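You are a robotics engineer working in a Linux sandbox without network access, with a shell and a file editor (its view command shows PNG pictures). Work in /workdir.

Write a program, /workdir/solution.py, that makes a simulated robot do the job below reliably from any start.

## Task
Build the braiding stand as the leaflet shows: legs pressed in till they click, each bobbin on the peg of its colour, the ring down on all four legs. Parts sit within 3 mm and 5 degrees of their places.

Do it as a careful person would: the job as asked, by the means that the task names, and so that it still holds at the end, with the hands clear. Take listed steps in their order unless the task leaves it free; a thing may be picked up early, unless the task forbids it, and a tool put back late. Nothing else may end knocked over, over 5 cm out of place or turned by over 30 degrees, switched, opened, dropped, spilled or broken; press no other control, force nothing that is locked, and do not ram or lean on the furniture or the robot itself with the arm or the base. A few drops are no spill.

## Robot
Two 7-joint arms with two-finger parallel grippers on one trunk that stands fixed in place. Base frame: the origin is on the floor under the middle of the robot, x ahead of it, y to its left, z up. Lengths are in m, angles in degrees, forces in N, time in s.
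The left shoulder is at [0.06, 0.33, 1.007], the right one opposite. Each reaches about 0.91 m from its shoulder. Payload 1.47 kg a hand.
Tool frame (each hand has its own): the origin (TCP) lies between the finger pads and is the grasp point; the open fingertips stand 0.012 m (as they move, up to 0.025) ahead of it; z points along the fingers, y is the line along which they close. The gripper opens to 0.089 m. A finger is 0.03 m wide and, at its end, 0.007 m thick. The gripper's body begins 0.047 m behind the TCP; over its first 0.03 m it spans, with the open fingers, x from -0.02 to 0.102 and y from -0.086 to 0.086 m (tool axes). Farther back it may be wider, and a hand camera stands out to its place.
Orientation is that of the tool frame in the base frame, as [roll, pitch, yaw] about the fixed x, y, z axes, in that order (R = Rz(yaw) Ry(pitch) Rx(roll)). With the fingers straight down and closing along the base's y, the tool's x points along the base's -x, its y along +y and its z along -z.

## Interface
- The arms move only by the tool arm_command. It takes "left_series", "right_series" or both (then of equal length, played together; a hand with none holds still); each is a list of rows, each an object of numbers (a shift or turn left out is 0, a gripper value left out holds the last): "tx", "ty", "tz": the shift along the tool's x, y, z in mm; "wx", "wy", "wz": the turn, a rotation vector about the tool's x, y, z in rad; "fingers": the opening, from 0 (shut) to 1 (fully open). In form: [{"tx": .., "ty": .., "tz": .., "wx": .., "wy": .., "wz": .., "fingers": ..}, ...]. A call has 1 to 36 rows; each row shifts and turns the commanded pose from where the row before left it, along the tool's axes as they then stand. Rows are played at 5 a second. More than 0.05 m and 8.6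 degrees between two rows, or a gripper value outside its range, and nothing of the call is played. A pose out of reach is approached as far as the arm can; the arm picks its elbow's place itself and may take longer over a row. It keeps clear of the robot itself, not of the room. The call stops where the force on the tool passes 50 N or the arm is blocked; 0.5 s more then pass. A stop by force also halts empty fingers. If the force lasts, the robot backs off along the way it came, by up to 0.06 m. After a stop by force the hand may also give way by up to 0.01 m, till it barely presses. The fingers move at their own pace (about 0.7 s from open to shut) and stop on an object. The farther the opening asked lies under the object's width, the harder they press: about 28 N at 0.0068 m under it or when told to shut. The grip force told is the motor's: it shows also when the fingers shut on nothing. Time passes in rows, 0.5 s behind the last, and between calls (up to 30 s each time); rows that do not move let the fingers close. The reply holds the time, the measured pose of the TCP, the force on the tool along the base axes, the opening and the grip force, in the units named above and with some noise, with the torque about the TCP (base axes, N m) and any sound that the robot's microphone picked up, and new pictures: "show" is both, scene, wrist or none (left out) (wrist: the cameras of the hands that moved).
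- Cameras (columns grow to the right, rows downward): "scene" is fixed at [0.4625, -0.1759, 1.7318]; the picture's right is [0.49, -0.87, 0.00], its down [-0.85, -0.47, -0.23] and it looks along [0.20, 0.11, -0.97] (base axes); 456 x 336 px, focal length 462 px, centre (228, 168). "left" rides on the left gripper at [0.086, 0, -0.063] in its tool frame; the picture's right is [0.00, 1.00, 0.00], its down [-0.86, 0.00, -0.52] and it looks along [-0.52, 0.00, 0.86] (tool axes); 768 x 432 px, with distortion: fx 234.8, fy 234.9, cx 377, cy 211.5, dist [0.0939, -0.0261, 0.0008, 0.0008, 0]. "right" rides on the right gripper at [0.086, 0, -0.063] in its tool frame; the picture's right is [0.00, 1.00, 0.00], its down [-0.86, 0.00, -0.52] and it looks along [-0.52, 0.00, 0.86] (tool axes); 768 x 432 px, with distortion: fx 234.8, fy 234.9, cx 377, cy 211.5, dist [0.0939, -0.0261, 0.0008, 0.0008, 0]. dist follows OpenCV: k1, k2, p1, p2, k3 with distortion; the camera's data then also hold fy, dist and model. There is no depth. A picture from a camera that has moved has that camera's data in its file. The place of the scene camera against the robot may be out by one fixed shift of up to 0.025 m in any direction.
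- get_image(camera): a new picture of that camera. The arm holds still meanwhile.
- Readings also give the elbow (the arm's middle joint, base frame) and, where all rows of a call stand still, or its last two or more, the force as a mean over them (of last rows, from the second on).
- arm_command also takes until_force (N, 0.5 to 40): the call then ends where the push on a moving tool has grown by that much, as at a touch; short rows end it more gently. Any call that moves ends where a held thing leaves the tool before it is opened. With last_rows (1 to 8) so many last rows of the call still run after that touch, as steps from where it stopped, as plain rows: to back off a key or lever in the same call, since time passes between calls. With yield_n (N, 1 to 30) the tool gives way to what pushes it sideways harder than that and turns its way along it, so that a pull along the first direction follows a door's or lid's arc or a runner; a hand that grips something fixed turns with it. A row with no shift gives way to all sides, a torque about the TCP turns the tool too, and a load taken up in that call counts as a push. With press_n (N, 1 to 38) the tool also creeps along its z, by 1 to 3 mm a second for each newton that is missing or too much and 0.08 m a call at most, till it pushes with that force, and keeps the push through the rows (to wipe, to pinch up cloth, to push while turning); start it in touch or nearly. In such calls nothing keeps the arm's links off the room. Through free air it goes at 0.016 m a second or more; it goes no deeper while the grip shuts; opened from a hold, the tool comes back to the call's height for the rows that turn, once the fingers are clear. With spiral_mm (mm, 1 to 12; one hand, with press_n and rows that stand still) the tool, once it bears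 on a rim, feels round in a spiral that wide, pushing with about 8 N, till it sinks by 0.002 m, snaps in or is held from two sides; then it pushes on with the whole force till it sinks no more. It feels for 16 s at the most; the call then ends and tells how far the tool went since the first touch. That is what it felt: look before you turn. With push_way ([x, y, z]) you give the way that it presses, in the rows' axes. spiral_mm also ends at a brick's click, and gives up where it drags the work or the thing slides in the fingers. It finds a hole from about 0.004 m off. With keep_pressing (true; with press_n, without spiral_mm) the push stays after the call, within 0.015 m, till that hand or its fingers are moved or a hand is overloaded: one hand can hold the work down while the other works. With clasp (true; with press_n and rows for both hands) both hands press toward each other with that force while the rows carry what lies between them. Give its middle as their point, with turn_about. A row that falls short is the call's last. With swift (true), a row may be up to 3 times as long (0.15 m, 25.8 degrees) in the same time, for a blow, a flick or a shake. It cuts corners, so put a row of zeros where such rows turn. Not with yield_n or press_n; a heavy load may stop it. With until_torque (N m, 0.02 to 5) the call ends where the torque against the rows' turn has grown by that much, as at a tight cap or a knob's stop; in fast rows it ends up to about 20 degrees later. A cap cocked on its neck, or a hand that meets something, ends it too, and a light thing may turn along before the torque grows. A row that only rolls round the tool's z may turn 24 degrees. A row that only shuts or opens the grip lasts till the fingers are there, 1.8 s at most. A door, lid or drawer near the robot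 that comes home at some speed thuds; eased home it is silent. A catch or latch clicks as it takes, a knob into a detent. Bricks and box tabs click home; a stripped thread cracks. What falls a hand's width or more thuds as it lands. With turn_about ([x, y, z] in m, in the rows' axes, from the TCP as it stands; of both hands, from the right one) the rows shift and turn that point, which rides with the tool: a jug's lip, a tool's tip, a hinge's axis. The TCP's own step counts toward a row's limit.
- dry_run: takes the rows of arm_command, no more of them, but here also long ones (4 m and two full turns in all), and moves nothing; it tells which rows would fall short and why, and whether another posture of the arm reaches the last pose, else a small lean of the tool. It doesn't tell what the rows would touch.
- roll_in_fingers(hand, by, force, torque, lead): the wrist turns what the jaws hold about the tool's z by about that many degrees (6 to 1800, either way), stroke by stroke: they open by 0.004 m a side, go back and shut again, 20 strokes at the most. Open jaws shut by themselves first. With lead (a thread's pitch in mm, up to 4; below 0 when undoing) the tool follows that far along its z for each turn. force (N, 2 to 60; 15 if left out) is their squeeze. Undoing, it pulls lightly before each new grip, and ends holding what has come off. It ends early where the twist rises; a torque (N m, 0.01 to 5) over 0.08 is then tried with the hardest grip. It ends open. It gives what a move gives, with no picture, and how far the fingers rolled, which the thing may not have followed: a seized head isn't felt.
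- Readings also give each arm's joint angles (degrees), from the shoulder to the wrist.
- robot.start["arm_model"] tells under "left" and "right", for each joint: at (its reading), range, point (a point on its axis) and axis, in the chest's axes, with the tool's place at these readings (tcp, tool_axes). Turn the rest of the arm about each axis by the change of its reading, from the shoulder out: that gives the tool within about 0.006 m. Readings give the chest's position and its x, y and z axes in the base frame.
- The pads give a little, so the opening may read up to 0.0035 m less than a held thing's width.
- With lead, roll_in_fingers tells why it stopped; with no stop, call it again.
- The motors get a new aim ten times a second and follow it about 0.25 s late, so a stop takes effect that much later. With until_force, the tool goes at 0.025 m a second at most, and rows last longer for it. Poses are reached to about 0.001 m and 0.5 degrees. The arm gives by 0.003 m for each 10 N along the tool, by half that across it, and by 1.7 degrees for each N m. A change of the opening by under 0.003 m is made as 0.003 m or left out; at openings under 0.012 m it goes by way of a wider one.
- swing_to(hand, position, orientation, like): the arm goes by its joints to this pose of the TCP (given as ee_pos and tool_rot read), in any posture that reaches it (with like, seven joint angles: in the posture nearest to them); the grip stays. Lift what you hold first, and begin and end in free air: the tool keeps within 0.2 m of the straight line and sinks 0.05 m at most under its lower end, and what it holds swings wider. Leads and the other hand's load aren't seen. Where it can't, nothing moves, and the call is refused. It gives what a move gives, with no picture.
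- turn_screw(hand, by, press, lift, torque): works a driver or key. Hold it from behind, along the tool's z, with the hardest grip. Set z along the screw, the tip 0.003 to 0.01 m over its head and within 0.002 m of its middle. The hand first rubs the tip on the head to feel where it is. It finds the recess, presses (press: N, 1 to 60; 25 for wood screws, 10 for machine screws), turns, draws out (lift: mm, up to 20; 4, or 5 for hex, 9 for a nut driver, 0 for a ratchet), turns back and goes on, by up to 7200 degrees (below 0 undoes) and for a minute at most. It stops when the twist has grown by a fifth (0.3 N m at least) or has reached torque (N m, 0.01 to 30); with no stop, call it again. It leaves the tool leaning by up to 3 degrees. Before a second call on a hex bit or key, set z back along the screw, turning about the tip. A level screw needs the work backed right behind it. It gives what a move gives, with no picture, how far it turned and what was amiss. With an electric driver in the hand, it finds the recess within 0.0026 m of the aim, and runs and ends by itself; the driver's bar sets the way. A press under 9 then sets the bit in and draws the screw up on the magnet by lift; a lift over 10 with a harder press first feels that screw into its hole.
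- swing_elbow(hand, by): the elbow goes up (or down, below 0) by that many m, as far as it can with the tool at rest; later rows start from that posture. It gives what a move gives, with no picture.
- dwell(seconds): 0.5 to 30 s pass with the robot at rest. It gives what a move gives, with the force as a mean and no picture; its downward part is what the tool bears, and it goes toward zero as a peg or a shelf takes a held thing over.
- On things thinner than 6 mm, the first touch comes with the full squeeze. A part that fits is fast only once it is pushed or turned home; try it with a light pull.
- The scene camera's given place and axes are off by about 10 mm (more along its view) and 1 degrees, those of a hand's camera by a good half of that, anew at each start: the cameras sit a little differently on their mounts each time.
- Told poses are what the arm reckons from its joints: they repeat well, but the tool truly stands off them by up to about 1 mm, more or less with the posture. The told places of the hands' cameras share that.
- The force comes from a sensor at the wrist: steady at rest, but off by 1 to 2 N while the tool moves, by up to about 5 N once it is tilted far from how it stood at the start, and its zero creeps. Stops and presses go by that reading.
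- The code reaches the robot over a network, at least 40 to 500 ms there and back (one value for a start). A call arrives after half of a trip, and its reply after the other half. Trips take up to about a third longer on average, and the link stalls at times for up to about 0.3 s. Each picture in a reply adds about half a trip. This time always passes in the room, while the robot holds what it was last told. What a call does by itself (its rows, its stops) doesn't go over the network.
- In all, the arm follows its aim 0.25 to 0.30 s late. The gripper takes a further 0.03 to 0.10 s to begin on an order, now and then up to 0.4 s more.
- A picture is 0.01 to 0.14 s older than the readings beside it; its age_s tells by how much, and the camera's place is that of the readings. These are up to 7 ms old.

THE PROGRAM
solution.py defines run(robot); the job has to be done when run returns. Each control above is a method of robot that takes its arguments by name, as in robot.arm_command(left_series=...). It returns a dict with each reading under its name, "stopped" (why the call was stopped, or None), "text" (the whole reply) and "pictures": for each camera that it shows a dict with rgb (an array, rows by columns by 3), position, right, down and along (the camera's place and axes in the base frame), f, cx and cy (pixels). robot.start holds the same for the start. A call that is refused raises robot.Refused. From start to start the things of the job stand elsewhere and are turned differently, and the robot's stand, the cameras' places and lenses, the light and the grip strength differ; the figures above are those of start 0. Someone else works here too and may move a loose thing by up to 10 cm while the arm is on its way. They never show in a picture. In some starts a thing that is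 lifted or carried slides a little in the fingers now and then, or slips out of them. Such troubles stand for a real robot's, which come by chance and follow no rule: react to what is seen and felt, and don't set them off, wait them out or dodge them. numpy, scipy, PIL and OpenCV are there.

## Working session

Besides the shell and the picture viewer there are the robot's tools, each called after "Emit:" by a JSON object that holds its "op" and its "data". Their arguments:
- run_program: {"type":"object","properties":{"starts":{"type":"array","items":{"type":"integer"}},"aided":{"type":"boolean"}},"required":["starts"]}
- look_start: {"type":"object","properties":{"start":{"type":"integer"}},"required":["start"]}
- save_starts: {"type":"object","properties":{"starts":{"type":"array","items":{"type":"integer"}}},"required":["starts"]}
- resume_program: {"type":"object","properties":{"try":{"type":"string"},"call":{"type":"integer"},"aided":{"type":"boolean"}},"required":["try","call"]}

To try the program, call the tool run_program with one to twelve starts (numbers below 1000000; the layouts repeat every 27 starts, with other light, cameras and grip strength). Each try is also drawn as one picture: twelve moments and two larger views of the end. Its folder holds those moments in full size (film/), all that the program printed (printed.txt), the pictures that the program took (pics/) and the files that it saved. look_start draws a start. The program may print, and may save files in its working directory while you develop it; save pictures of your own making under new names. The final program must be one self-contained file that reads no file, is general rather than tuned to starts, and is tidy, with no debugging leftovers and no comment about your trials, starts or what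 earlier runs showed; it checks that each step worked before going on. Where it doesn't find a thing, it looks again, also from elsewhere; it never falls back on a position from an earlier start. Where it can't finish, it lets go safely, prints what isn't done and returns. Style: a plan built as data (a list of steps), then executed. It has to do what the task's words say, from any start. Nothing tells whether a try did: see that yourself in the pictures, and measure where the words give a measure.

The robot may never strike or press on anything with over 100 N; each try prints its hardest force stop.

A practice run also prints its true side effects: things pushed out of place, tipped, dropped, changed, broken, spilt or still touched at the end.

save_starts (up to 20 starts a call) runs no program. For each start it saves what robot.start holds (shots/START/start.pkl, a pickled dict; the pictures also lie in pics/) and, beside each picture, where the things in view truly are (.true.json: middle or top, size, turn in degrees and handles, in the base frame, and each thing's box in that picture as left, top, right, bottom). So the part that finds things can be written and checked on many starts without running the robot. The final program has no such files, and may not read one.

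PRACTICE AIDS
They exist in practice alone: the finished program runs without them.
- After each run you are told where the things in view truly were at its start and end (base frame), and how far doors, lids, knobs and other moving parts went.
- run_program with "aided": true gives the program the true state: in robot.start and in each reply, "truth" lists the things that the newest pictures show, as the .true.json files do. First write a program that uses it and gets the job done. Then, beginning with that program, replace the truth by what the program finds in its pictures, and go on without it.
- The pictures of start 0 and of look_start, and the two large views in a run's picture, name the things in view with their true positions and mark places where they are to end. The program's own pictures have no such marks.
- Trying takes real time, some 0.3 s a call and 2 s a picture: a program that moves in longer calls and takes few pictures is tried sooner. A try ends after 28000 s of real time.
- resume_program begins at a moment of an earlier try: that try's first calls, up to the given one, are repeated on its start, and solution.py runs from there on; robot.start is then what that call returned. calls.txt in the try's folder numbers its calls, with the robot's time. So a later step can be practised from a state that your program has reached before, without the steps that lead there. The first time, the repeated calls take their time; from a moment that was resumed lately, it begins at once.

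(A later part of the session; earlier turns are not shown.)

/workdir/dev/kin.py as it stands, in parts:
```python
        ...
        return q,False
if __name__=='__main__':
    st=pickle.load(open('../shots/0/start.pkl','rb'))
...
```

```bash
cd /workdir/dev && cat > lib0.py <<'EOF'
import numpy as np, pickle, os, time
from scipy.spatial.transform import Rotation as Rot
np.set_printoptions(precision=4,suppress=True,linewidth=150)
def rotv(v): return Rot.from_rotvec(v).as_matrix()
def tool_rot(heading, tilt):
    heading,tilt=np.radians([heading,tilt])
    h=np.array([np.cos(heading),np.sin(heading),0]); up=np.array([0,0,1.])
    z=h*np.sin(tilt)-up*np.cos(tilt); x=h*np.cos(tilt)+up*np.sin(tilt)
    return np.column_stack([x,np.cross(z,x),z])
class B:
    def __init__(s,robot):
        s.r=robot; s.last=robot.start; s.log=[]; s.truth={}
        s.note(robot.start)
    def note(s,rep):
        s.last=rep
        for t in rep.get('truth',[]) if isinstance(rep.get('truth'),list) else []:
            pass
        return rep
    def pose(s,h):
        return np.array(s.last[h+'_ee_pos']),Rot.from_euler('xyz',s.last[h+'_tool_rot'],degrees=True).as_matrix()
    def brief(s,h,tag=''):
        l=s.last
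        extra=[x for x in l['text'].split('\n') if not x.startswith(('left_','right_','chest','time_s'))]
        print(tag,'t',l['time_s'],h,l[h+'_ee_pos'],l[h+'_tool_rot'],'F',l[h+'_wrist_force'],'M',l[h+'_moment'],'o',l[h+'_opening'],l[h+'_finger_force'],'stop',l['stopped'],extra)
    def rows(s,h,p,R=None,step=0.03,fingers=None,frm=None):
        p0,R0=frm or s.pose(h)
        if R is None: R=R0
        w=Rot.from_matrix(R0.T@R).as_rotvec(); d=np.array(p)-p0
        n=max(1,int(np.ceil(max(np.linalg.norm(d)/step,np.linalg.norm(w)/0.13))))
        out=[]
        for i in range(n):
            t=(R0@rotv(w*i/n)).T@d/n*1000
            row=dict(zip(['tx','ty','tz','wx','wy','wz'],map(float,[*t,*(w/n)])))
            if fingers is not None: row['fingers']=fingers
            out.append(row)
        return out
    def move(s,h,p,R=None,step=0.03,fingers=None,tag='',**k):
        s.note(s.r.arm_command(**{h+'_series':s.rows(h,p,R,step,fingers)},**k)); s.brief(h,tag); return s.last
    def by(s,h,d,**k): return s.move(h,s.pose(h)[0]+d,**k)
    def grip(s,h,w,tag='grip'):
        s.note(s.r.arm_command(**{h+'_series':[{'fingers':min(1,max(0,w/0.0887))}]})); s.brief(h,tag)
    def swing(s,h,p,R,like=None):
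        k={'like':list(map(float,like))} if like is not None else {}
        s.note(s.r.swing_to(hand=h,position=list(map(float,p)),orientation=list(map(float,Rot.from_matrix(R).as_euler('xyz',degrees=True))),**k)); s.brief(h,'swing'); print('   joints',s.last[h+'_joint angles'])
    def pic(s,cam,tag=''):
        rep=s.r.get_image(camera=cam); s.log.append((tag,cam,rep))
        if 'left_ee_pos' in rep: s.last=rep
        return rep
    def save(s,name='log.pkl'):
        pickle.dump(s.log,open(name,'wb'))
EOF
cat > e1.py <<'EOF'
def run(robot):
    b=B(robot)
    print(os.getcwd(), os.path.exists('/workdir/dev'), os.listdir('.'))
    print(robot.start.keys()); print(robot.start.get('truth'))
    b.swing('right',[0.50,-0.25,1.0],tool_rot(15,30),[15,0,0,100,0,60,0])
    b.swing('left',[0.50,0.2,1.0],tool_rot(-15,30),[15,0,0,100,0,60,0])
    r=b.pic('right','a'); print(r.keys()); print(r['text'])
    b.pic('left','a'); b.pic('scene','a')
    b.move('right',[0.62,-0.18,0.95],tool_rot(15,30)); b.pic('right','base')
    b.move('right',[0.66,-0.18,0.85],tool_rot(15,30)); b.pic('right','base')
    b.move('right',[0.66,-0.18,0.85],tool_rot(45,30)); b.pic('right','base')
    b.move('right',[0.66,-0.18,0.85],tool_rot(-15,30)); b.pic('right','base')
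    b.move('right',[0.62,-0.18,0.85],tool_rot(15,55)); b.pic('right','base')
    b.move('right',[0.68,-0.18,0.85],tool_rot(15,10)); b.pic('right','base')
    b.move('right',[0.69,-0.41,0.85],tool_rot(0,30)); b.pic('right','ring')
    b.move('right',[0.62,-0.41,0.85],tool_rot(0,50)); b.pic('right','ring')
    b.move('right',[0.62,-0.35,0.95],tool_rot(20,30)); b.pic('right','ring')
    b.move('right',[0.85,-0.2,1.0],tool_rot(5,65)); b.pic('right','leaflet')
    b.move('right',[0.55,-0.15,1.0],tool_rot(60,90)); b.pic('right','other hand')
    b.grip('left',0.0); b.pic('right','other hand')
    b.move('left',[0.50,0.2,1.0],tool_rot(-60,30)); b.pic('right','other hand'); b.grip('left',0.089); b.pic('right','other hand')
    b.move('right',[0.55,-0.3,1.0],tool_rot(15,30))
    b.move('left',[0.65,0.05,0.95],tool_rot(-25,30)); b.pic('left','legs')
    b.move('left',[0.62,0.12,0.9],tool_rot(-45,50)); b.pic('left','legs')
    b.move('left',[0.62,0.12,0.9],tool_rot(-75,70)); b.pic('left','legs')
    b.save()
    print(b.last['left_joint angles'])
EOF
cat lib0.py e1.py > ../solution.py
```

```text
(no output)
```

Emit:
{"op": "run_program", "data": {"starts": [0], "aided": true}}

```text
start 0: the program ran to its end; ended at 51 s after 40 calls; force stops 0; side effects: none; picture: runs/004_start0/film.png
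truly, at the start (base frame, m): braiding stand base middle [0.662, -0.184, 0.763], turned -93.0 degrees; braiding bobbin middle [0.688, -0.013, 0.771], turned 14.0 degrees; braiding bobbin middle [0.669, 0.137, 0.76], turned 122.0 degrees; braiding bobbin middle [0.756, -0.03, 0.771], turned 115.0 degrees; braiding bobbin middle [0.63, -0.017, 0.771], turned -36.0 degrees; braiding ring middle [0.69, -0.414, 0.776], turned -77.0 degrees; stand leg middle [0.567, 0.049, 0.813], turned -86.0 degrees; stand leg middle [0.625, 0.053, 0.813], turned -86.0 degrees; stand leg middle [0.683, 0.057, 0.813], turned -86.0 degrees; stand leg middle [0.741, 0.061, 0.813], turned -86.0 degrees; spool pack middle [0.572, 0.325, 0.759], turned -95.0 degrees; spool pack middle [0.66, 0.325, 0.759], turned -84.0 degrees; spool pack middle [0.572, 0.419, 0.759], turned -86.0 degrees; mat middle [0.66, 0.372, 0.742], turned -90.0 degrees; spool pack middle [0.66, 0.419, 0.759], turned -92.0 degrees; leg board middle [0.656, 0.019, 0.755], turned -86.0 degrees
truly, at the end (base frame, m): braiding stand base middle [0.574, -0.206, 0.763], turned -91.0 degrees; braiding bobbin middle [0.688, -0.013, 0.771], turned 14.0 degrees; braiding bobbin middle [0.669, 0.137, 0.76], turned 122.0 degrees; braiding bobbin middle [0.756, -0.03, 0.771], turned 115.0 degrees; braiding bobbin middle [0.63, -0.017, 0.771], turned -36.0 degrees; braiding ring middle [0.69, -0.414, 0.776], turned -77.0 degrees; stand leg middle [0.567, 0.049, 0.813], turned -86.0 degrees; stand leg middle [0.625, 0.053, 0.813], turned -86.0 degrees; stand leg middle [0.683, 0.057, 0.813], turned -86.0 degrees; stand leg middle [0.741, 0.061, 0.813], turned -86.0 degrees; leg board middle [0.656, 0.019, 0.755], turned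 -86.0 degrees; spool pack middle [0.66, 0.325, 0.759], turned -84.0 degrees; spool pack middle [0.572, 0.325, 0.759], turned -95.0 degrees; clasp tin middle [0.748, 0.325, 0.756], turned -90.0 degrees; mat middle [0.66, 0.372, 0.742], turned -90.0 degrees; ring rest middle [0.69, -0.414, 0.753], turned -77.0 degrees
 15.0] F [-0.2, 0.0, -0.1] M [-0.01, -0.01, 0.0] o 0.0887 0.1 stop None ["right joints allow a turn about the tool's z of: [200.0, -210.0]"]
 t 24.3 right [0.6892, -0.4108, 0.8495] [-179.8, -30.1, -0.3] F [0.3, -0.3, 0.3] M [0.04, 0.07, 0.03] o 0.0887 0.1 stop None ["right joints allow a turn about the tool's z of: [230.0, -210.0]"]
 t 26.3 right [0.6202, -0.41, 0.8501] [-180.0, -50.0, 0.1] F [0.3, -0.1, 0.2] M [0.0, 0.07, 0.0] o 0.0887 0.0 stop None ["right joints allow a turn about the tool's z of: [310.0, -290.0]"]
 t 28.6 right [0.6203, -0.3506, 0.9505] [179.8, -30.2, 20.0] F [0.2, -0.1, 0.4] M [-0.01, 0.07, 0.0] o 0.0887 0.0 stop None ["right joints allow a turn about the tool's z of: [210.0, -190.0]"]
 t 32.1 right [0.8501, -0.2005, 0.9986] [-179.9, -64.5, 5.2] F [0.6, 0.1, 0.7] M [0.0, 0.16, -0.03] o 0.0887 0.1 stop None ["right joints allow a turn about the tool's z of: [340.0, -360.0]"]
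 t 35.9 right [0.5502, -0.1469, 0.9985] [75.6, -89.7, 164.0] F [-0.2, 0.2, 2.1] M [-0.21, 0.2, -0.07] o 0.0887 0.1 stop None ["right joints allow a turn about the tool's z of: [160.0, -200.0]"]
grip t 37.5 left [0.5001, 0.2004, 0.9998] [179.8, -30.2, -14.8] F [0.6, 0.3, 0.1] M [-0.06, 0.09, -0.05] o 0.0 22.7 stop None ["left joints allow a turn about the tool's z of: [220.0, -220.0]"]
 t 39.6 left [0.5002, 0.1995, 1.0005] [-179.8, -29.8, -60.1] F [0.6, 1.0, 0.3] M [-0.13, 0.09, -0.08] o 0.0 22.3 stop None ["left joints allow a turn about the tool's z of: [100.0, -260.0]"]
grip t 41.2 left [0.5003, 0.1996, 1.0003] [-179.8, -29.8, -60.0] F [0.8, 1.0, 0.2] M [-0.13, 0.11, -0.1] o 0.0887 0.0 stop None ["left joints allow a turn about the tool's z of: [100.0, -260.0]"]
 t 44.7 right [0.5505, -0.2997, 0.9989] [-179.6, -29.9, 15.2] F [0.2, -0.3, 0.3] M [0.03, 0.05, 0.02] o 0.0887 0.0 stop None ["right joints allow a turn about the tool's z of: [30.0, -330.0]"]
 t 47.1 left [0.6491, 0.0489, 0.9484] [179.7, -29.8, -25.3] F [0.8, 0.7, -0.2] M [-0.11, 0.09, -0.09] o 0.0887 0.2 stop None ["left joints allow a turn about the tool's z of: [210.0, -210.0]"]
 t 48.7 left [0.6194, 0.1192, 0.9015] [-179.8, -50.1, -44.8] F [0.8, 1.0, 0.7] M [-0.08, 0.12, -0.17] o 0.0887 0.1 stop None ["left joints allow a turn about the tool's z of: [300.0, -290.0]"]
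 t 51.2 left [0.6202, 0.1208, 0.899] [-179.7, -70.0, -75.5] F [0.9, 1.6, 0.7] M [0.0, 0.06, -0.16] o 0.0887 0.0 stop None ["left joints allow a turn about the tool's z of: [130.0, -310.0]"]
[-63.2, 81.7, 79.3, 120.1, -20.4, 19.5, -73.3]
```

```bash
cd /workdir/runs/004_start0; ls . pics film; head -c 3500 printed.txt | cut -c1-900
```

```text
.:
calls.txt
film
film.png
log.pkl
pics
printed.txt
solution.py

film:
00_0s.png
01_6s.png
02_7s.png
03_13s.png
04_19s.png
05_24s.png
06_24s.png
07_32s.png
08_37s.png
09_45s.png
10_51s.png
11_51s.png

pics:
000_left.json
000_left.png
000_right.json
000_right.png
000_scene.json
000_scene.png
004_right.json
004_right.png
005_left.json
005_left.png
006_scene.json
006_scene.png
008_right.json
008_right.png
010_right.json
010_right.png
013_right.json
013_right.png
015_right.json
015_right.png
018_right.json
018_right.png
020_right.json
020_right.png
023_right.json
023_right.png
025_right.json
025_right.png
027_right.json
027_right.png
030_right.json
030_right.png
032_right.json
032_right.png
035_right.json
035_right.png
037_right.json
037_right.png
039_right.json
039_right.png
043_left.json
043_left.png
045_left.json
045_left.png
048_left.json
048_left.png
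/workdir/runs/004_start0 True ['.link', 'solution.py', 'printed.txt', 'pics']
dict_keys(['stopped', 'text', 'time_s', 'left_ee_pos', 'left_tool_rot', 'left_wrist_force', 'left_moment', 'left_opening', 'left_finger_force', 'left_joint angles', 'left_elbow', 'right_ee_pos', 'right_tool_rot', 'right_wrist_force', 'right_moment', 'right_opening', 'right_finger_force', 'right_joint angles', 'right_elbow', 'chest position', 'chest axes', 'truth', 'pictures', 'arm_model'])
[{'name': 'braiding stand base', 'centre': [0.662, -0.184, 0.763], 'size': [0.2, 0.2, 0.046], 'yaw': -93.0, 'tilt': 0, 'foot_top_z': [0.74, 0.786]}, {'name': 'braiding bobbin', 'centre': [0.688, -0.013, 0.771], 'size': [0.036, 0.036, 0.04], 'yaw': 14.0, 'tilt': 0, 'foot_top_z': [0.751, 0.791]}, {'name': 'braiding bobbin', 'centre': [0.669, 0.137, 0.76], 'size': [0.036, 0.036, 0.04], 'yaw': 122.0, 'tilt': 0, 'foot_top_z': [0.74, 0.78]}, {'name': 'braiding bobbin', 'centre': [0.756, -0.03, 0.771], 'size': [0.036, 0.036, 0.04], 'yaw': 115.0, 'tilt': 0, 'foot_top_z': [0.751, 0.791]}, {'name': 'braiding bobbin', 'centre': [0.63, -0.017, 0.771], 'size': [0.036, 0.036, 0.04], 'yaw': -36.0, 'tilt': 0, 'foot_top_z': [0.751, 0.791]}, {'name': 'braiding ring', 'centre': [0.69, -0.414, 0.776], 'size': [0.16, 0.16, 0.018], 'yaw': -77.0, 'tilt': 0, 'foot_top_z': [0.767, 0.785]}, {'name': 'stand leg', 
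swing t 2.9 right [0.5, -0.2497, 0.9998] [-180.0, -29.9, 15.0] F [0.2, 0.2, 0.3] M [-0.03, 0.05, -0.03] o 0.0887 0.0 stop None []
   joints [-24.7, -28.2, 33.3, 144.9, 34.1, 32.9, -30.3]
swing t 6.2 left [0.4996, 0.2004, 0.9999] [179.7, -30.1, -14.6] F [0.8, 0.7, -0.1] M [-0.11, 0.09, -0.08] o 0.0887 0.0 stop None []
   joints [-22.7, -27.4, 38.4, 143.6, 31.6, 31.0, -21.1]
dict_keys(['stopped', 'text', 'taken', 'truth', 'pictures'])
taken
 t 8.2 right [0.6201, -0.18, 0.9509] [-180.0, -29.9, 15.0] F [0.2, -0.2, 0.4] M [0.03, 0.04, 0.02] o 0.0887 0.0 stop None ["right joints allow a turn about the tool's z of: [170.0, -220.0]"]
 t 10.5 right [0.6606, -0.1808, 0.8503] [-179.9, -30.3, 14.9] F [0.1, 0.0, 0.3] M [0.01, 0.04, 0.0] o 0.0
```

View /workdir/runs/004_start0/film.png

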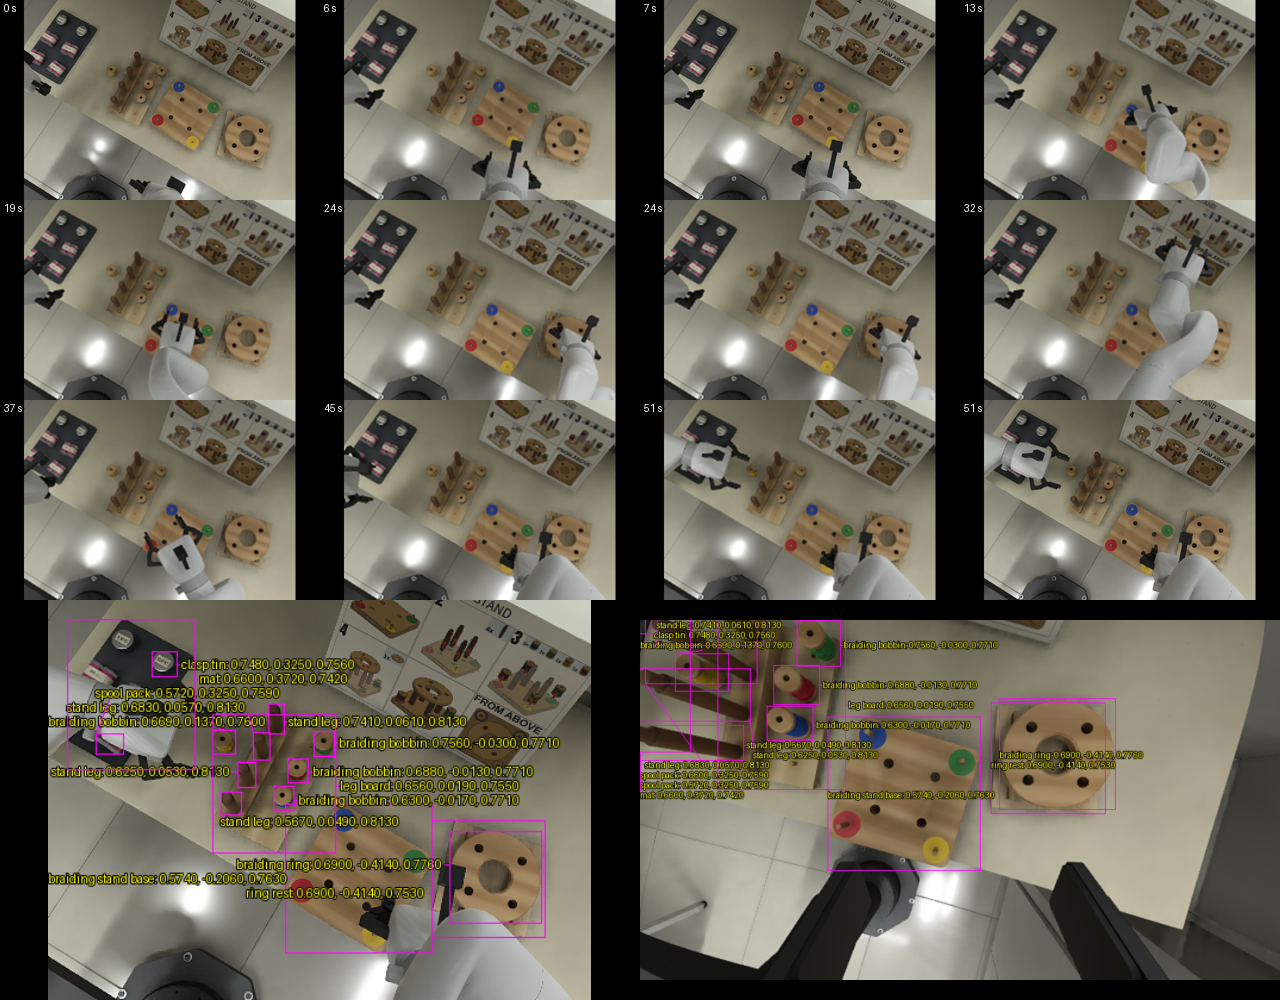

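```bash
cd /workdir; cat > dev/mont.py <<'EOF'
import sys,cv2,numpy as np,os
def mont(files,out,cols=2,scale=1.0):
    ims=[]
    for f in files:
        im=cv2.imread(f) if isinstance(f,str) else f
        im=cv2.resize(im,None,fx=scale,fy=scale,interpolation=cv2.INTER_CUBIC if scale>1 else cv2.INTER_AREA)
        if isinstance(f,str): cv2.putText(im,os.path.basename(f)[:-4],(4,16),0,0.55,(0,0,255),2)
        ims.append(im)
    h=max(i.shape[0] for i in ims); w=max(i.shape[1] for i in ims)
    rows=-(-len(ims)//cols); M=np.zeros((rows*h,cols*w,3),np.uint8)
    for k,i in enumerate(ims): M[k//cols*h:k//cols*h+i.shape[0],k%cols*w:k%cols*w+i.shape[1]]=i
    cv2.imwrite(out,M)
if __name__=='__main__': mont(sys.argv[4:],sys.argv[1],int(sys.argv[2]),float(sys.argv[3]))
EOF
P=runs/004_start0/pics; python3 dev/mont.py v/a.png 2 1 $P/008_right.png $P/010_right.png $P/018_right.png $P/023_right.png $P/025_right.png $P/030_right.png;  python3 dev/mont.py v/b.png 2 1 $P/032_right.png $P/035_right.png $P/037_right.png $P/039_right.png $P/043_left.png $P/048_left.png
```

```text
(no output)
```

View /workdir/v/a.png

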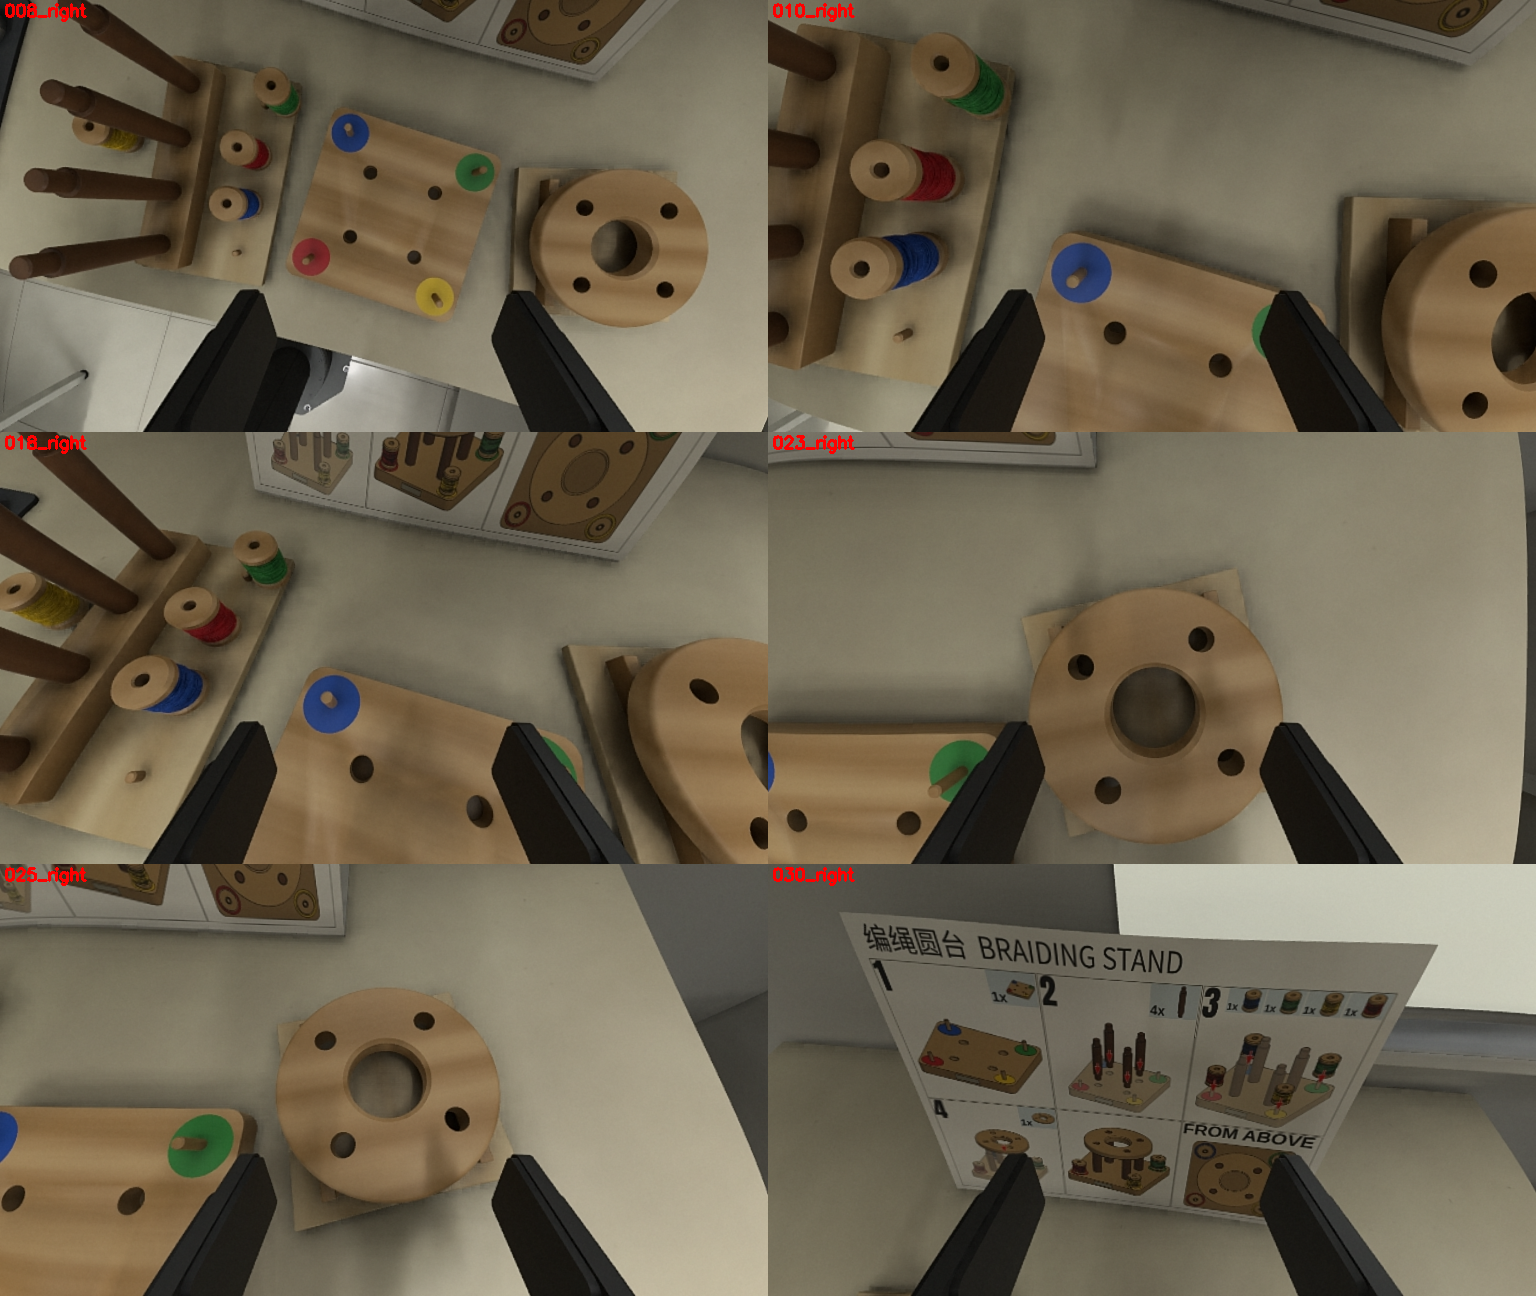

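View /workdir/v/b.png

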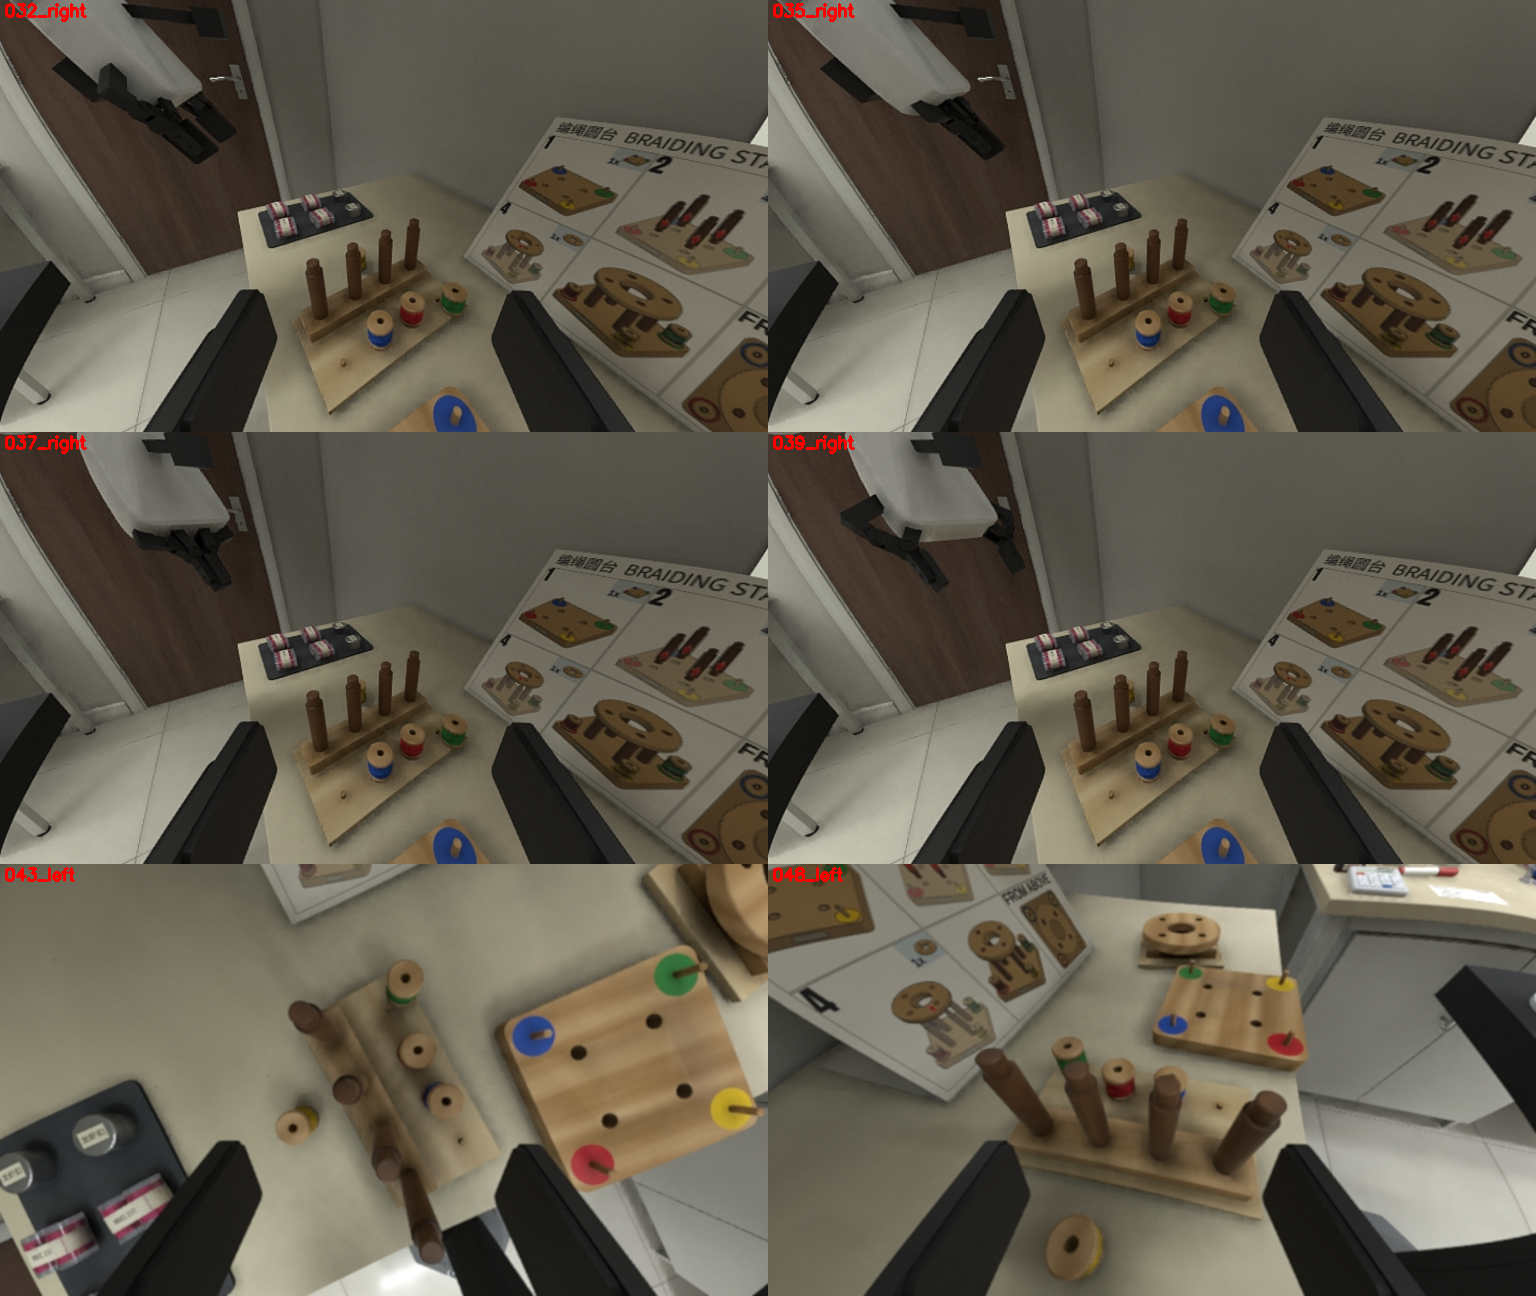

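```bash
cd /workdir; python3 -c "
import cv2,numpy as np
a=cv2.imread('runs/004_start0/pics/030_right.png')[90:350,90:650]
a=np.clip(a.astype(float)*1.9,0,255).astype(np.uint8)
cv2.imwrite('v/a.png',cv2.resize(a,None,fx=2.6,fy=2.6,interpolation=cv2.INTER_CUBIC))
import pickle
L=pickle.load(open('runs/004_start0/log.pkl','rb'))
print(L[3][2]['taken'], L[3][2]['text'], L[3][2]['pictures'].keys())
"; cat runs/004_start0/calls.txt | head -12 | cut -c1-200
```

```text
 taken dict_keys(['right'])
1 2.9 s swing_to
2 6.2 s swing_to
3 6.2 s get_image
4 6.4 s get_image
5 6.5 s get_image
6 8.2 s arm_command
7 8.3 s get_image
8 10.5 s arm_command
9 10.6 s get_image
10 13.1 s arm_command
11 13.2 s get_image
12 15.8 s arm_command
```

View /workdir/v/a.png

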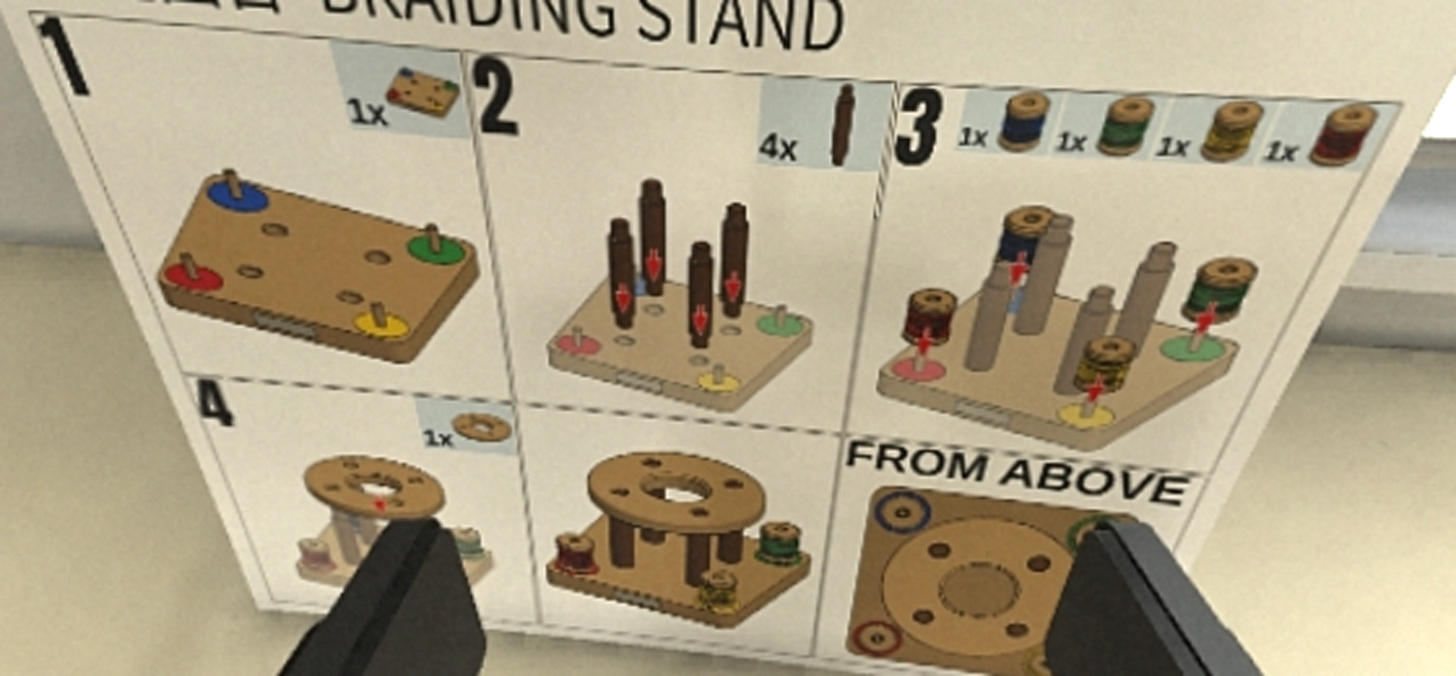

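```bash
cd /workdir/dev && cat > cam0.py <<'EOF'
import numpy as np, cv2, pickle
from scipy.spatial.transform import Rotation as Rot
from scipy.optimize import least_squares
from scipy.ndimage import map_coordinates, gaussian_filter1d
np.set_printoptions(precision=4,suppress=True,linewidth=150)
def rotv(v): return Rot.from_rotvec(v).as_matrix()
def proj(p,X,c=np.zeros(10)):
    R=np.column_stack([p['right'],p['down'],p['along']]); u,_,vt=np.linalg.svd(R); R=u@vt
    o=p['position']+R@c[:3]; R=R@rotv(c[3:6])
    Y=(X-o)@R; x=Y[...,0]/Y[...,2]; y=Y[...,1]/Y[...,2]
    k1,k2,p1,p2,_=p.get('dist',np.zeros(5)); r2=x*x+y*y; g=1+(k1+c[9])*r2+k2*r2*r2
    xd=x*g+2*p1*x*y+p2*(r2+2*x*x); yd=y*g+p1*(r2+2*y*y)+2*p2*x*y
    return np.stack([p['f']*(1+c[6])*xd+p['cx']+c[7],p.get('fy',p['f'])*(1+c[6])*yd+p['cy']+c[8]],-1)
def rect(p,x0,x1,y0,y1,z,res=0.0005,c=np.zeros(10)):
    xs=np.arange(x1,x0,-res); ys=np.arange(y1,y0,-res)
    X=np.stack(np.broadcast_arrays(xs[:,None],ys[None,:],z),-1)
    uv=proj(p,X,c).astype(np.float32)
    return cv2.remap(p['rgb'],uv[...,0],uv[...,1],cv2.INTER_CUBIC)
def circ(c,r,n=32):
    a=np.arange(n)*2*np.pi/n
    return np.array(c)+r*np.stack([np.cos(a),np.sin(a),0*a],-1)
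def edges(p,uv,w):
    t=np.roll(uv,-1,0)-np.roll(uv,1,0); t/=np.linalg.norm(t,axis=1)[:,None]; n=np.stack([t[:,1],-t[:,0]],1)
    s=np.arange(-w-2,w+2.01,0.25); P=uv[:,None]+s[None,:,None]*n[:,None]
    im=p['rgb'].astype(np.float32)
    v=cv2.remap(im,P[...,0].astype(np.float32),P[...,1].astype(np.float32),cv2.INTER_CUBIC)
    g=np.linalg.norm(gaussian_filter1d(v,2.5,axis=1,order=1),axis=2)*4; g[:,:8]=0; g[:,-8:]=0
    k=g.argmax(1); i=np.arange(len(k)); a,b,cc=g[i,k-1],g[i,k],g[i,k+1]
    d=s[k]+0.125*(a-cc)/(a-2*b+cc-1e-9)
    q=uv+d[:,None]*n
    ok=(b>5)&(q[:,0]>3)&(q[:,0]<764)&(q[:,1]>3)&(q[:,1]<428)&(k>8)&(k<len(s)-9)
    return q,n,ok
EOF
cat > g1.py <<'EOF'
from cam0 import *
L=pickle.load(open('../runs/004_start0/log.pkl','rb'))
P=[r['pictures'][c] for t,c,r in L]
for i,(t,c,r) in enumerate(L): print(i,t,c,[x['centre'] for x in r['truth'] if 'base' in x['name']])
a=rect(P[3],0.54,0.79,-0.52,-0.06,0.762); b=rect(P[9],0.54,0.79,-0.52,-0.06,0.785)
cv2.imwrite('../v/a.png',np.vstack([a,b])[...,::-1])
EOF
python3 g1.py
```

```text
0 a right [[0.662, -0.184, 0.763]]
1 a left [[0.662, -0.184, 0.763]]
2 a scene [[0.662, -0.184, 0.763]]
3 base right [[0.662, -0.184, 0.763]]
4 base right [[0.574, -0.206, 0.763]]
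5 base right [[0.574, -0.206, 0.763]]
6 base right [[0.574, -0.206, 0.763]]
7 base right [[0.574, -0.206, 0.763]]
8 base right [[0.574, -0.206, 0.763]]
9 ring right [[0.574, -0.206, 0.763]]
10 ring right [[0.574, -0.206, 0.763]]
11 ring right [[0.574, -0.206, 0.763]]
12 leaflet right [[0.574, -0.206, 0.763]]
13 other hand right [[0.574, -0.206, 0.763]]
14 other hand right [[0.574, -0.206, 0.763]]
15 other hand right [[0.574, -0.206, 0.763]]
16 other hand right [[0.574, -0.206, 0.763]]
17 legs left [[0.574, -0.206, 0.763]]
18 legs left [[0.574, -0.206, 0.763]]
19 legs left [[0.574, -0.206, 0.763]]
```

View /workdir/v/a.png

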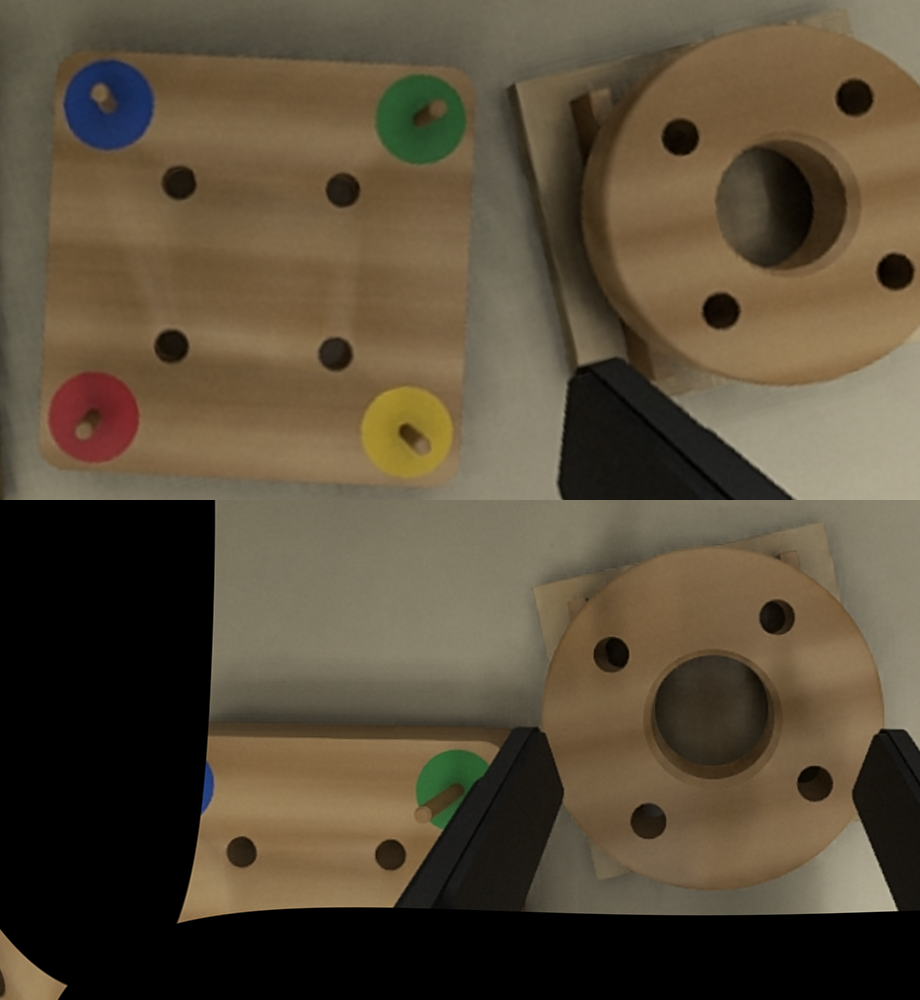

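```bash
cd /workdir/dev && cat > g2.py <<'EOF'
from cam0 import *
import sys
L=pickle.load(open('../runs/004_start0/log.pkl','rb'))
P=[r['pictures'][c] for t,c,r in L]
names='tx ty tz rx ry rz f cx cy k1 bx by byaw b2x b2y b2yaw rgx rgy rgyaw zb zr ah ad rh rd ar rr'.split()
x0=np.array([0]*10+[.662,-.184,np.radians(-3),.574,-.206,np.radians(-1),.69,-.414,np.radians(13),.762,.785,.04,.076,.0083,.022,.04,.0085])
def model(x,i):
    out=[]
    bx,by,yaw=x[10:13] if i<4 else x[13:16]
    zb,zr,ah,ad,rh,rd,ar,rr=x[19:]
    for sx in(-1,1):
        for sy in (-1,1):
            d=rotv([0,0,yaw])@[sx,sy,0]
            out.append(circ([bx,by,zb]+d*ah,rh,16)); out.append(circ([bx,by,zb]+d*ad,rd,32))
            out.append(circ([x[16],x[17],zr]+rotv([0,0,x[18]])@[sx,sy,0]*ar,rr,16))
    return out
views=[0,3,4,5,6,7,8,9,10,11]
def run(free):
  x=x0.copy()
  for w in [12,8,4,3,2,2]:
    obs=[]
    for i in views:
        Q=[];N=[];K=[]
        for X in model(x,i):
            uv=proj(P[i],X,x[:10]); q,n,ok=edges(P[i],uv,min(w,np.linalg.norm(uv-uv.mean(0),axis=1).mean())); Q.append(q);N.append(n);K.append(ok&(np.abs(uv-[377,211]).max()<500))
        obs.append((i,np.vstack(Q),np.vstack(N),np.hstack(K)))
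    def res(y):
        z=x.copy(); z[free]=y
        return np.hstack([((proj(P[i],np.vstack(model(z,i)),z[:10])-q)*n).sum(1)[k] for i,q,n,k in obs])
    fr=free
    r=least_squares(res,x[free],loss='cauchy',f_scale=max(0.3,w/6),x_scale='jac'); x[free]=r.x
  print(len(r.fun),np.median(np.abs(r.fun))); print({n:round(float(v),5) for n,v in zip(names,x)})
  k=0
  for i,q,n,ok in obs: print(i,ok.sum(),np.median(np.abs(r.fun[k:k+ok.sum()])).round(3),end='; '); k+=ok.sum()
  print(); return x
x0=run([0,1,2,3,4,5,10,11,12,13,14,15,16,17,18])
x0=run([0,1,2,3,4,5]+list(range(10,27)))
x0=run(list(range(27)))
EOF
python3 g2.py
```

```text
1058 0.49393586104606774
{'tx': -0.00691, 'ty': -0.0111, 'tz': 0.00867, 'rx': -0.01068, 'ry': 0.02127, 'rz': -0.00654, 'f': 0.0, 'cx': 0.0, 'cy': 0.0, 'k1': 0.0, 'bx': 0.66384, 'by': -0.18502, 'byaw': -0.03945, 'b2x': 0.57307, 'b2y': -0.20557, 'b2yaw': -0.01158, 'rgx': 0.69384, 'rgy': -0.41308, 'rgyaw': 0.22087, 'zb': 0.762, 'zr': 0.785, 'ah': 0.04, 'ad': 0.076, 'rh': 0.0083, 'rd': 0.022, 'ar': 0.04, 'rr': 0.0085}
0 187 0.866; 3 199 0.238; 4 64 0.37; 5 70 0.234; 6 61 0.509; 7 63 0.864; 8 96 0.356; 9 51 0.983; 10 81 0.428; 11 186 0.687; 
1643 0.25555446980475727
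{'tx': -0.00233, 'ty': -0.0058, 'tz': 0.01279, 'rx': 0.00569, 'ry': 0.00133, 'rz': -0.00059, 'f': 0.0, 'cx': 0.0, 'cy': 0.0, 'k1': 0.0, 'bx': 0.66283, 'by': -0.18356, 'byaw': -0.04576, 'b2x': 0.57483, 'b2y': -0.20549, 'b2yaw': -0.01949, 'rgx': 0.69129, 'rgy': -0.41372, 'rgyaw': 0.22346, 'zb': 0.7644, 'zr': 0.78553, 'ah': 0.0389, 'ad': 0.07405, 'rh': 0.00803, 'rd': 0.02141, 'ar': 0.03902, 'rr': 0.00812}
0 254 0.19; 3 256 0.139; 4 111 0.381; 5 110 0.201; 6 138 0.407; 7 99 0.236; 8 205 0.232; 9 107 0.154; 10 122 0.54; 11 241 0.617; 
1650 0.2426621404806818
{'tx': -0.00346, 'ty': -0.0052, 'tz': 0.01207, 'rx': 0.00576, 'ry': 0.00081, 'rz': -0.00088, 'f': 0.00493, 'cx': -1.59614, 'cy': 0.75726, 'k1': -0.00043, 'bx': 0.66325, 'by': -0.18408, 'byaw': -0.04547, 'b2x': 0.57479, 'b2y': -0.20552, 'b2yaw': -0.01851, 'rgx': 0.69127, 'rgy': -0.4135, 'rgyaw': 0.22387, 'zb': 0.76427, 'zr': 0.78552, 'ah': 0.03884, 'ad': 0.07402, 'rh': 0.00805, 'rd': 0.02141, 'ar': 0.03898, 'rr': 0.00811}
0 253 0.203; 3 256 0.122; 4 111 0.361; 5 109 0.265; 6 138 0.418; 7 99 0.198; 8 204 0.248; 9 112 0.219; 10 126 0.478; 11 242 0.329; 
```

```bash
cd /workdir/dev && cat > e2.py <<'EOF'
UP=np.array([0,0,1.])
def things(b,name): 
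    return [t for t in b.last['truth'] if t['name']==name]
def basepts(b,h,a):
    t=[t for t in b.pic('scene')['truth'] if t['name']=='braiding stand base'][0]
    R=rotv([0,0,np.radians(t['yaw']+90)])
    return {k:np.array([*t['centre'][:2],0.764])+R@[k[0]*a,k[1]*a,0] for k in [(1,-1),(1,1),(-1,-1),(-1,1)]}
def run(robot):
    b=B(robot)
    legs=sorted([t['centre'] for t in things(b,'stand leg')])
    b.swing('right',[0.45,-0.35,1.0],tool_rot(5,30),[0,0,0,100,0,60,0])
    b.swing('left',[0.50,0.2,1.0],tool_rot(-15,40),[15,0,0,100,0,60,0])
    h='left'
    for i,(leg,k,off) in enumerate(zip(legs,[(1,-1),(1,1),(-1,-1),(-1,1)],[0,0.0015,0.003,0])):
        print('=== leg',i)
        R=tool_rot(-15,40); g=np.array([leg[0],leg[1],0.84])-0.005*R[:,2]
        b.move(h,g+0.08*UP-0.02*R[:,2],R,fingers=0.6); b.pic(h,'pre')
        b.move(h,g-0.03*R[:,2],R); b.move(h,g,R,step=0.015)
        b.grip(h,0); b.pic(h,'gripped')
        b.by(h,0.02*UP,step=0.005,tag='pull')
        b.by(h,0.04*UP,tag='lift'); b.pic(h,'lifted')
        hole=basepts(b,h,0.0389)[k]+[0,off,0]
        R=tool_rot(-35,40); g=hole+(0.84-0.755)*UP-0.005*R[:,2]
        b.move(h,g+0.06*UP,R); 
        hole=basepts(b,h,0.0389)[k]+[0,off,0]; g=hole+(0.84-0.755)*UP-0.005*R[:,2]
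        b.move(h,g+0.005*UP,R); b.move(h,g+0.005*UP,R); b.pic(h,'over')
        print('target z at rim',g)
        b.move(h,g-0.02*UP,R,step=0.003,until_force=5,tag='touch')
        way=list(map(float,R.T@-UP))
        if off>0.002:
            b.note(robot.arm_command(left_series=[{}]*5,press_n=30,spiral_mm=5,push_way=way)); b.brief(h,'spiral')
        else:
            b.note(robot.arm_command(left_series=[{}]*10,press_n=15,push_way=way)); b.brief(h,'press15')
            b.note(robot.arm_command(left_series=[{}]*10,press_n=30,push_way=way)); b.brief(h,'press30')
        b.note(robot.arm_command(left_series=[{}]*10,press_n=38,push_way=way)); b.brief(h,'press38')
        b.pic(h,'pressed')
        b.grip(h,0.05); b.by(h,0.07*UP-0.02*R[:,2]); r=b.pic(h,'after')
        print([t for t in r['truth'] if t['name'] in('stand leg','braiding stand base')])
    b.move(h,[0.55,0.1,0.95],tool_rot(-60,70)); b.pic(h,'side')
    b.move(h,[0.55,0.15,0.98],tool_rot(0,45)); 
    b.move('right',[0.5,-0.12,1.02],tool_rot(90,100)); 
    for w in [0.089,0.05,0.022]:
        b.grip(h,w); b.pic('right','hand')
    b.move(h,[0.55,0.15,0.98],tool_rot(90,0)); 
    for w in [0.089,0.05,0.022]:
        b.grip(h,w); b.pic('right','hand')
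    b.save()
EOF
cat lib0.py e2.py > ../solution.py; sed -i "s/'chest','time_s'))\]/'chest','time_s')) and 'joints allow' not in x]/" lib0.py ../solution.py
```

```text
(no output)
```

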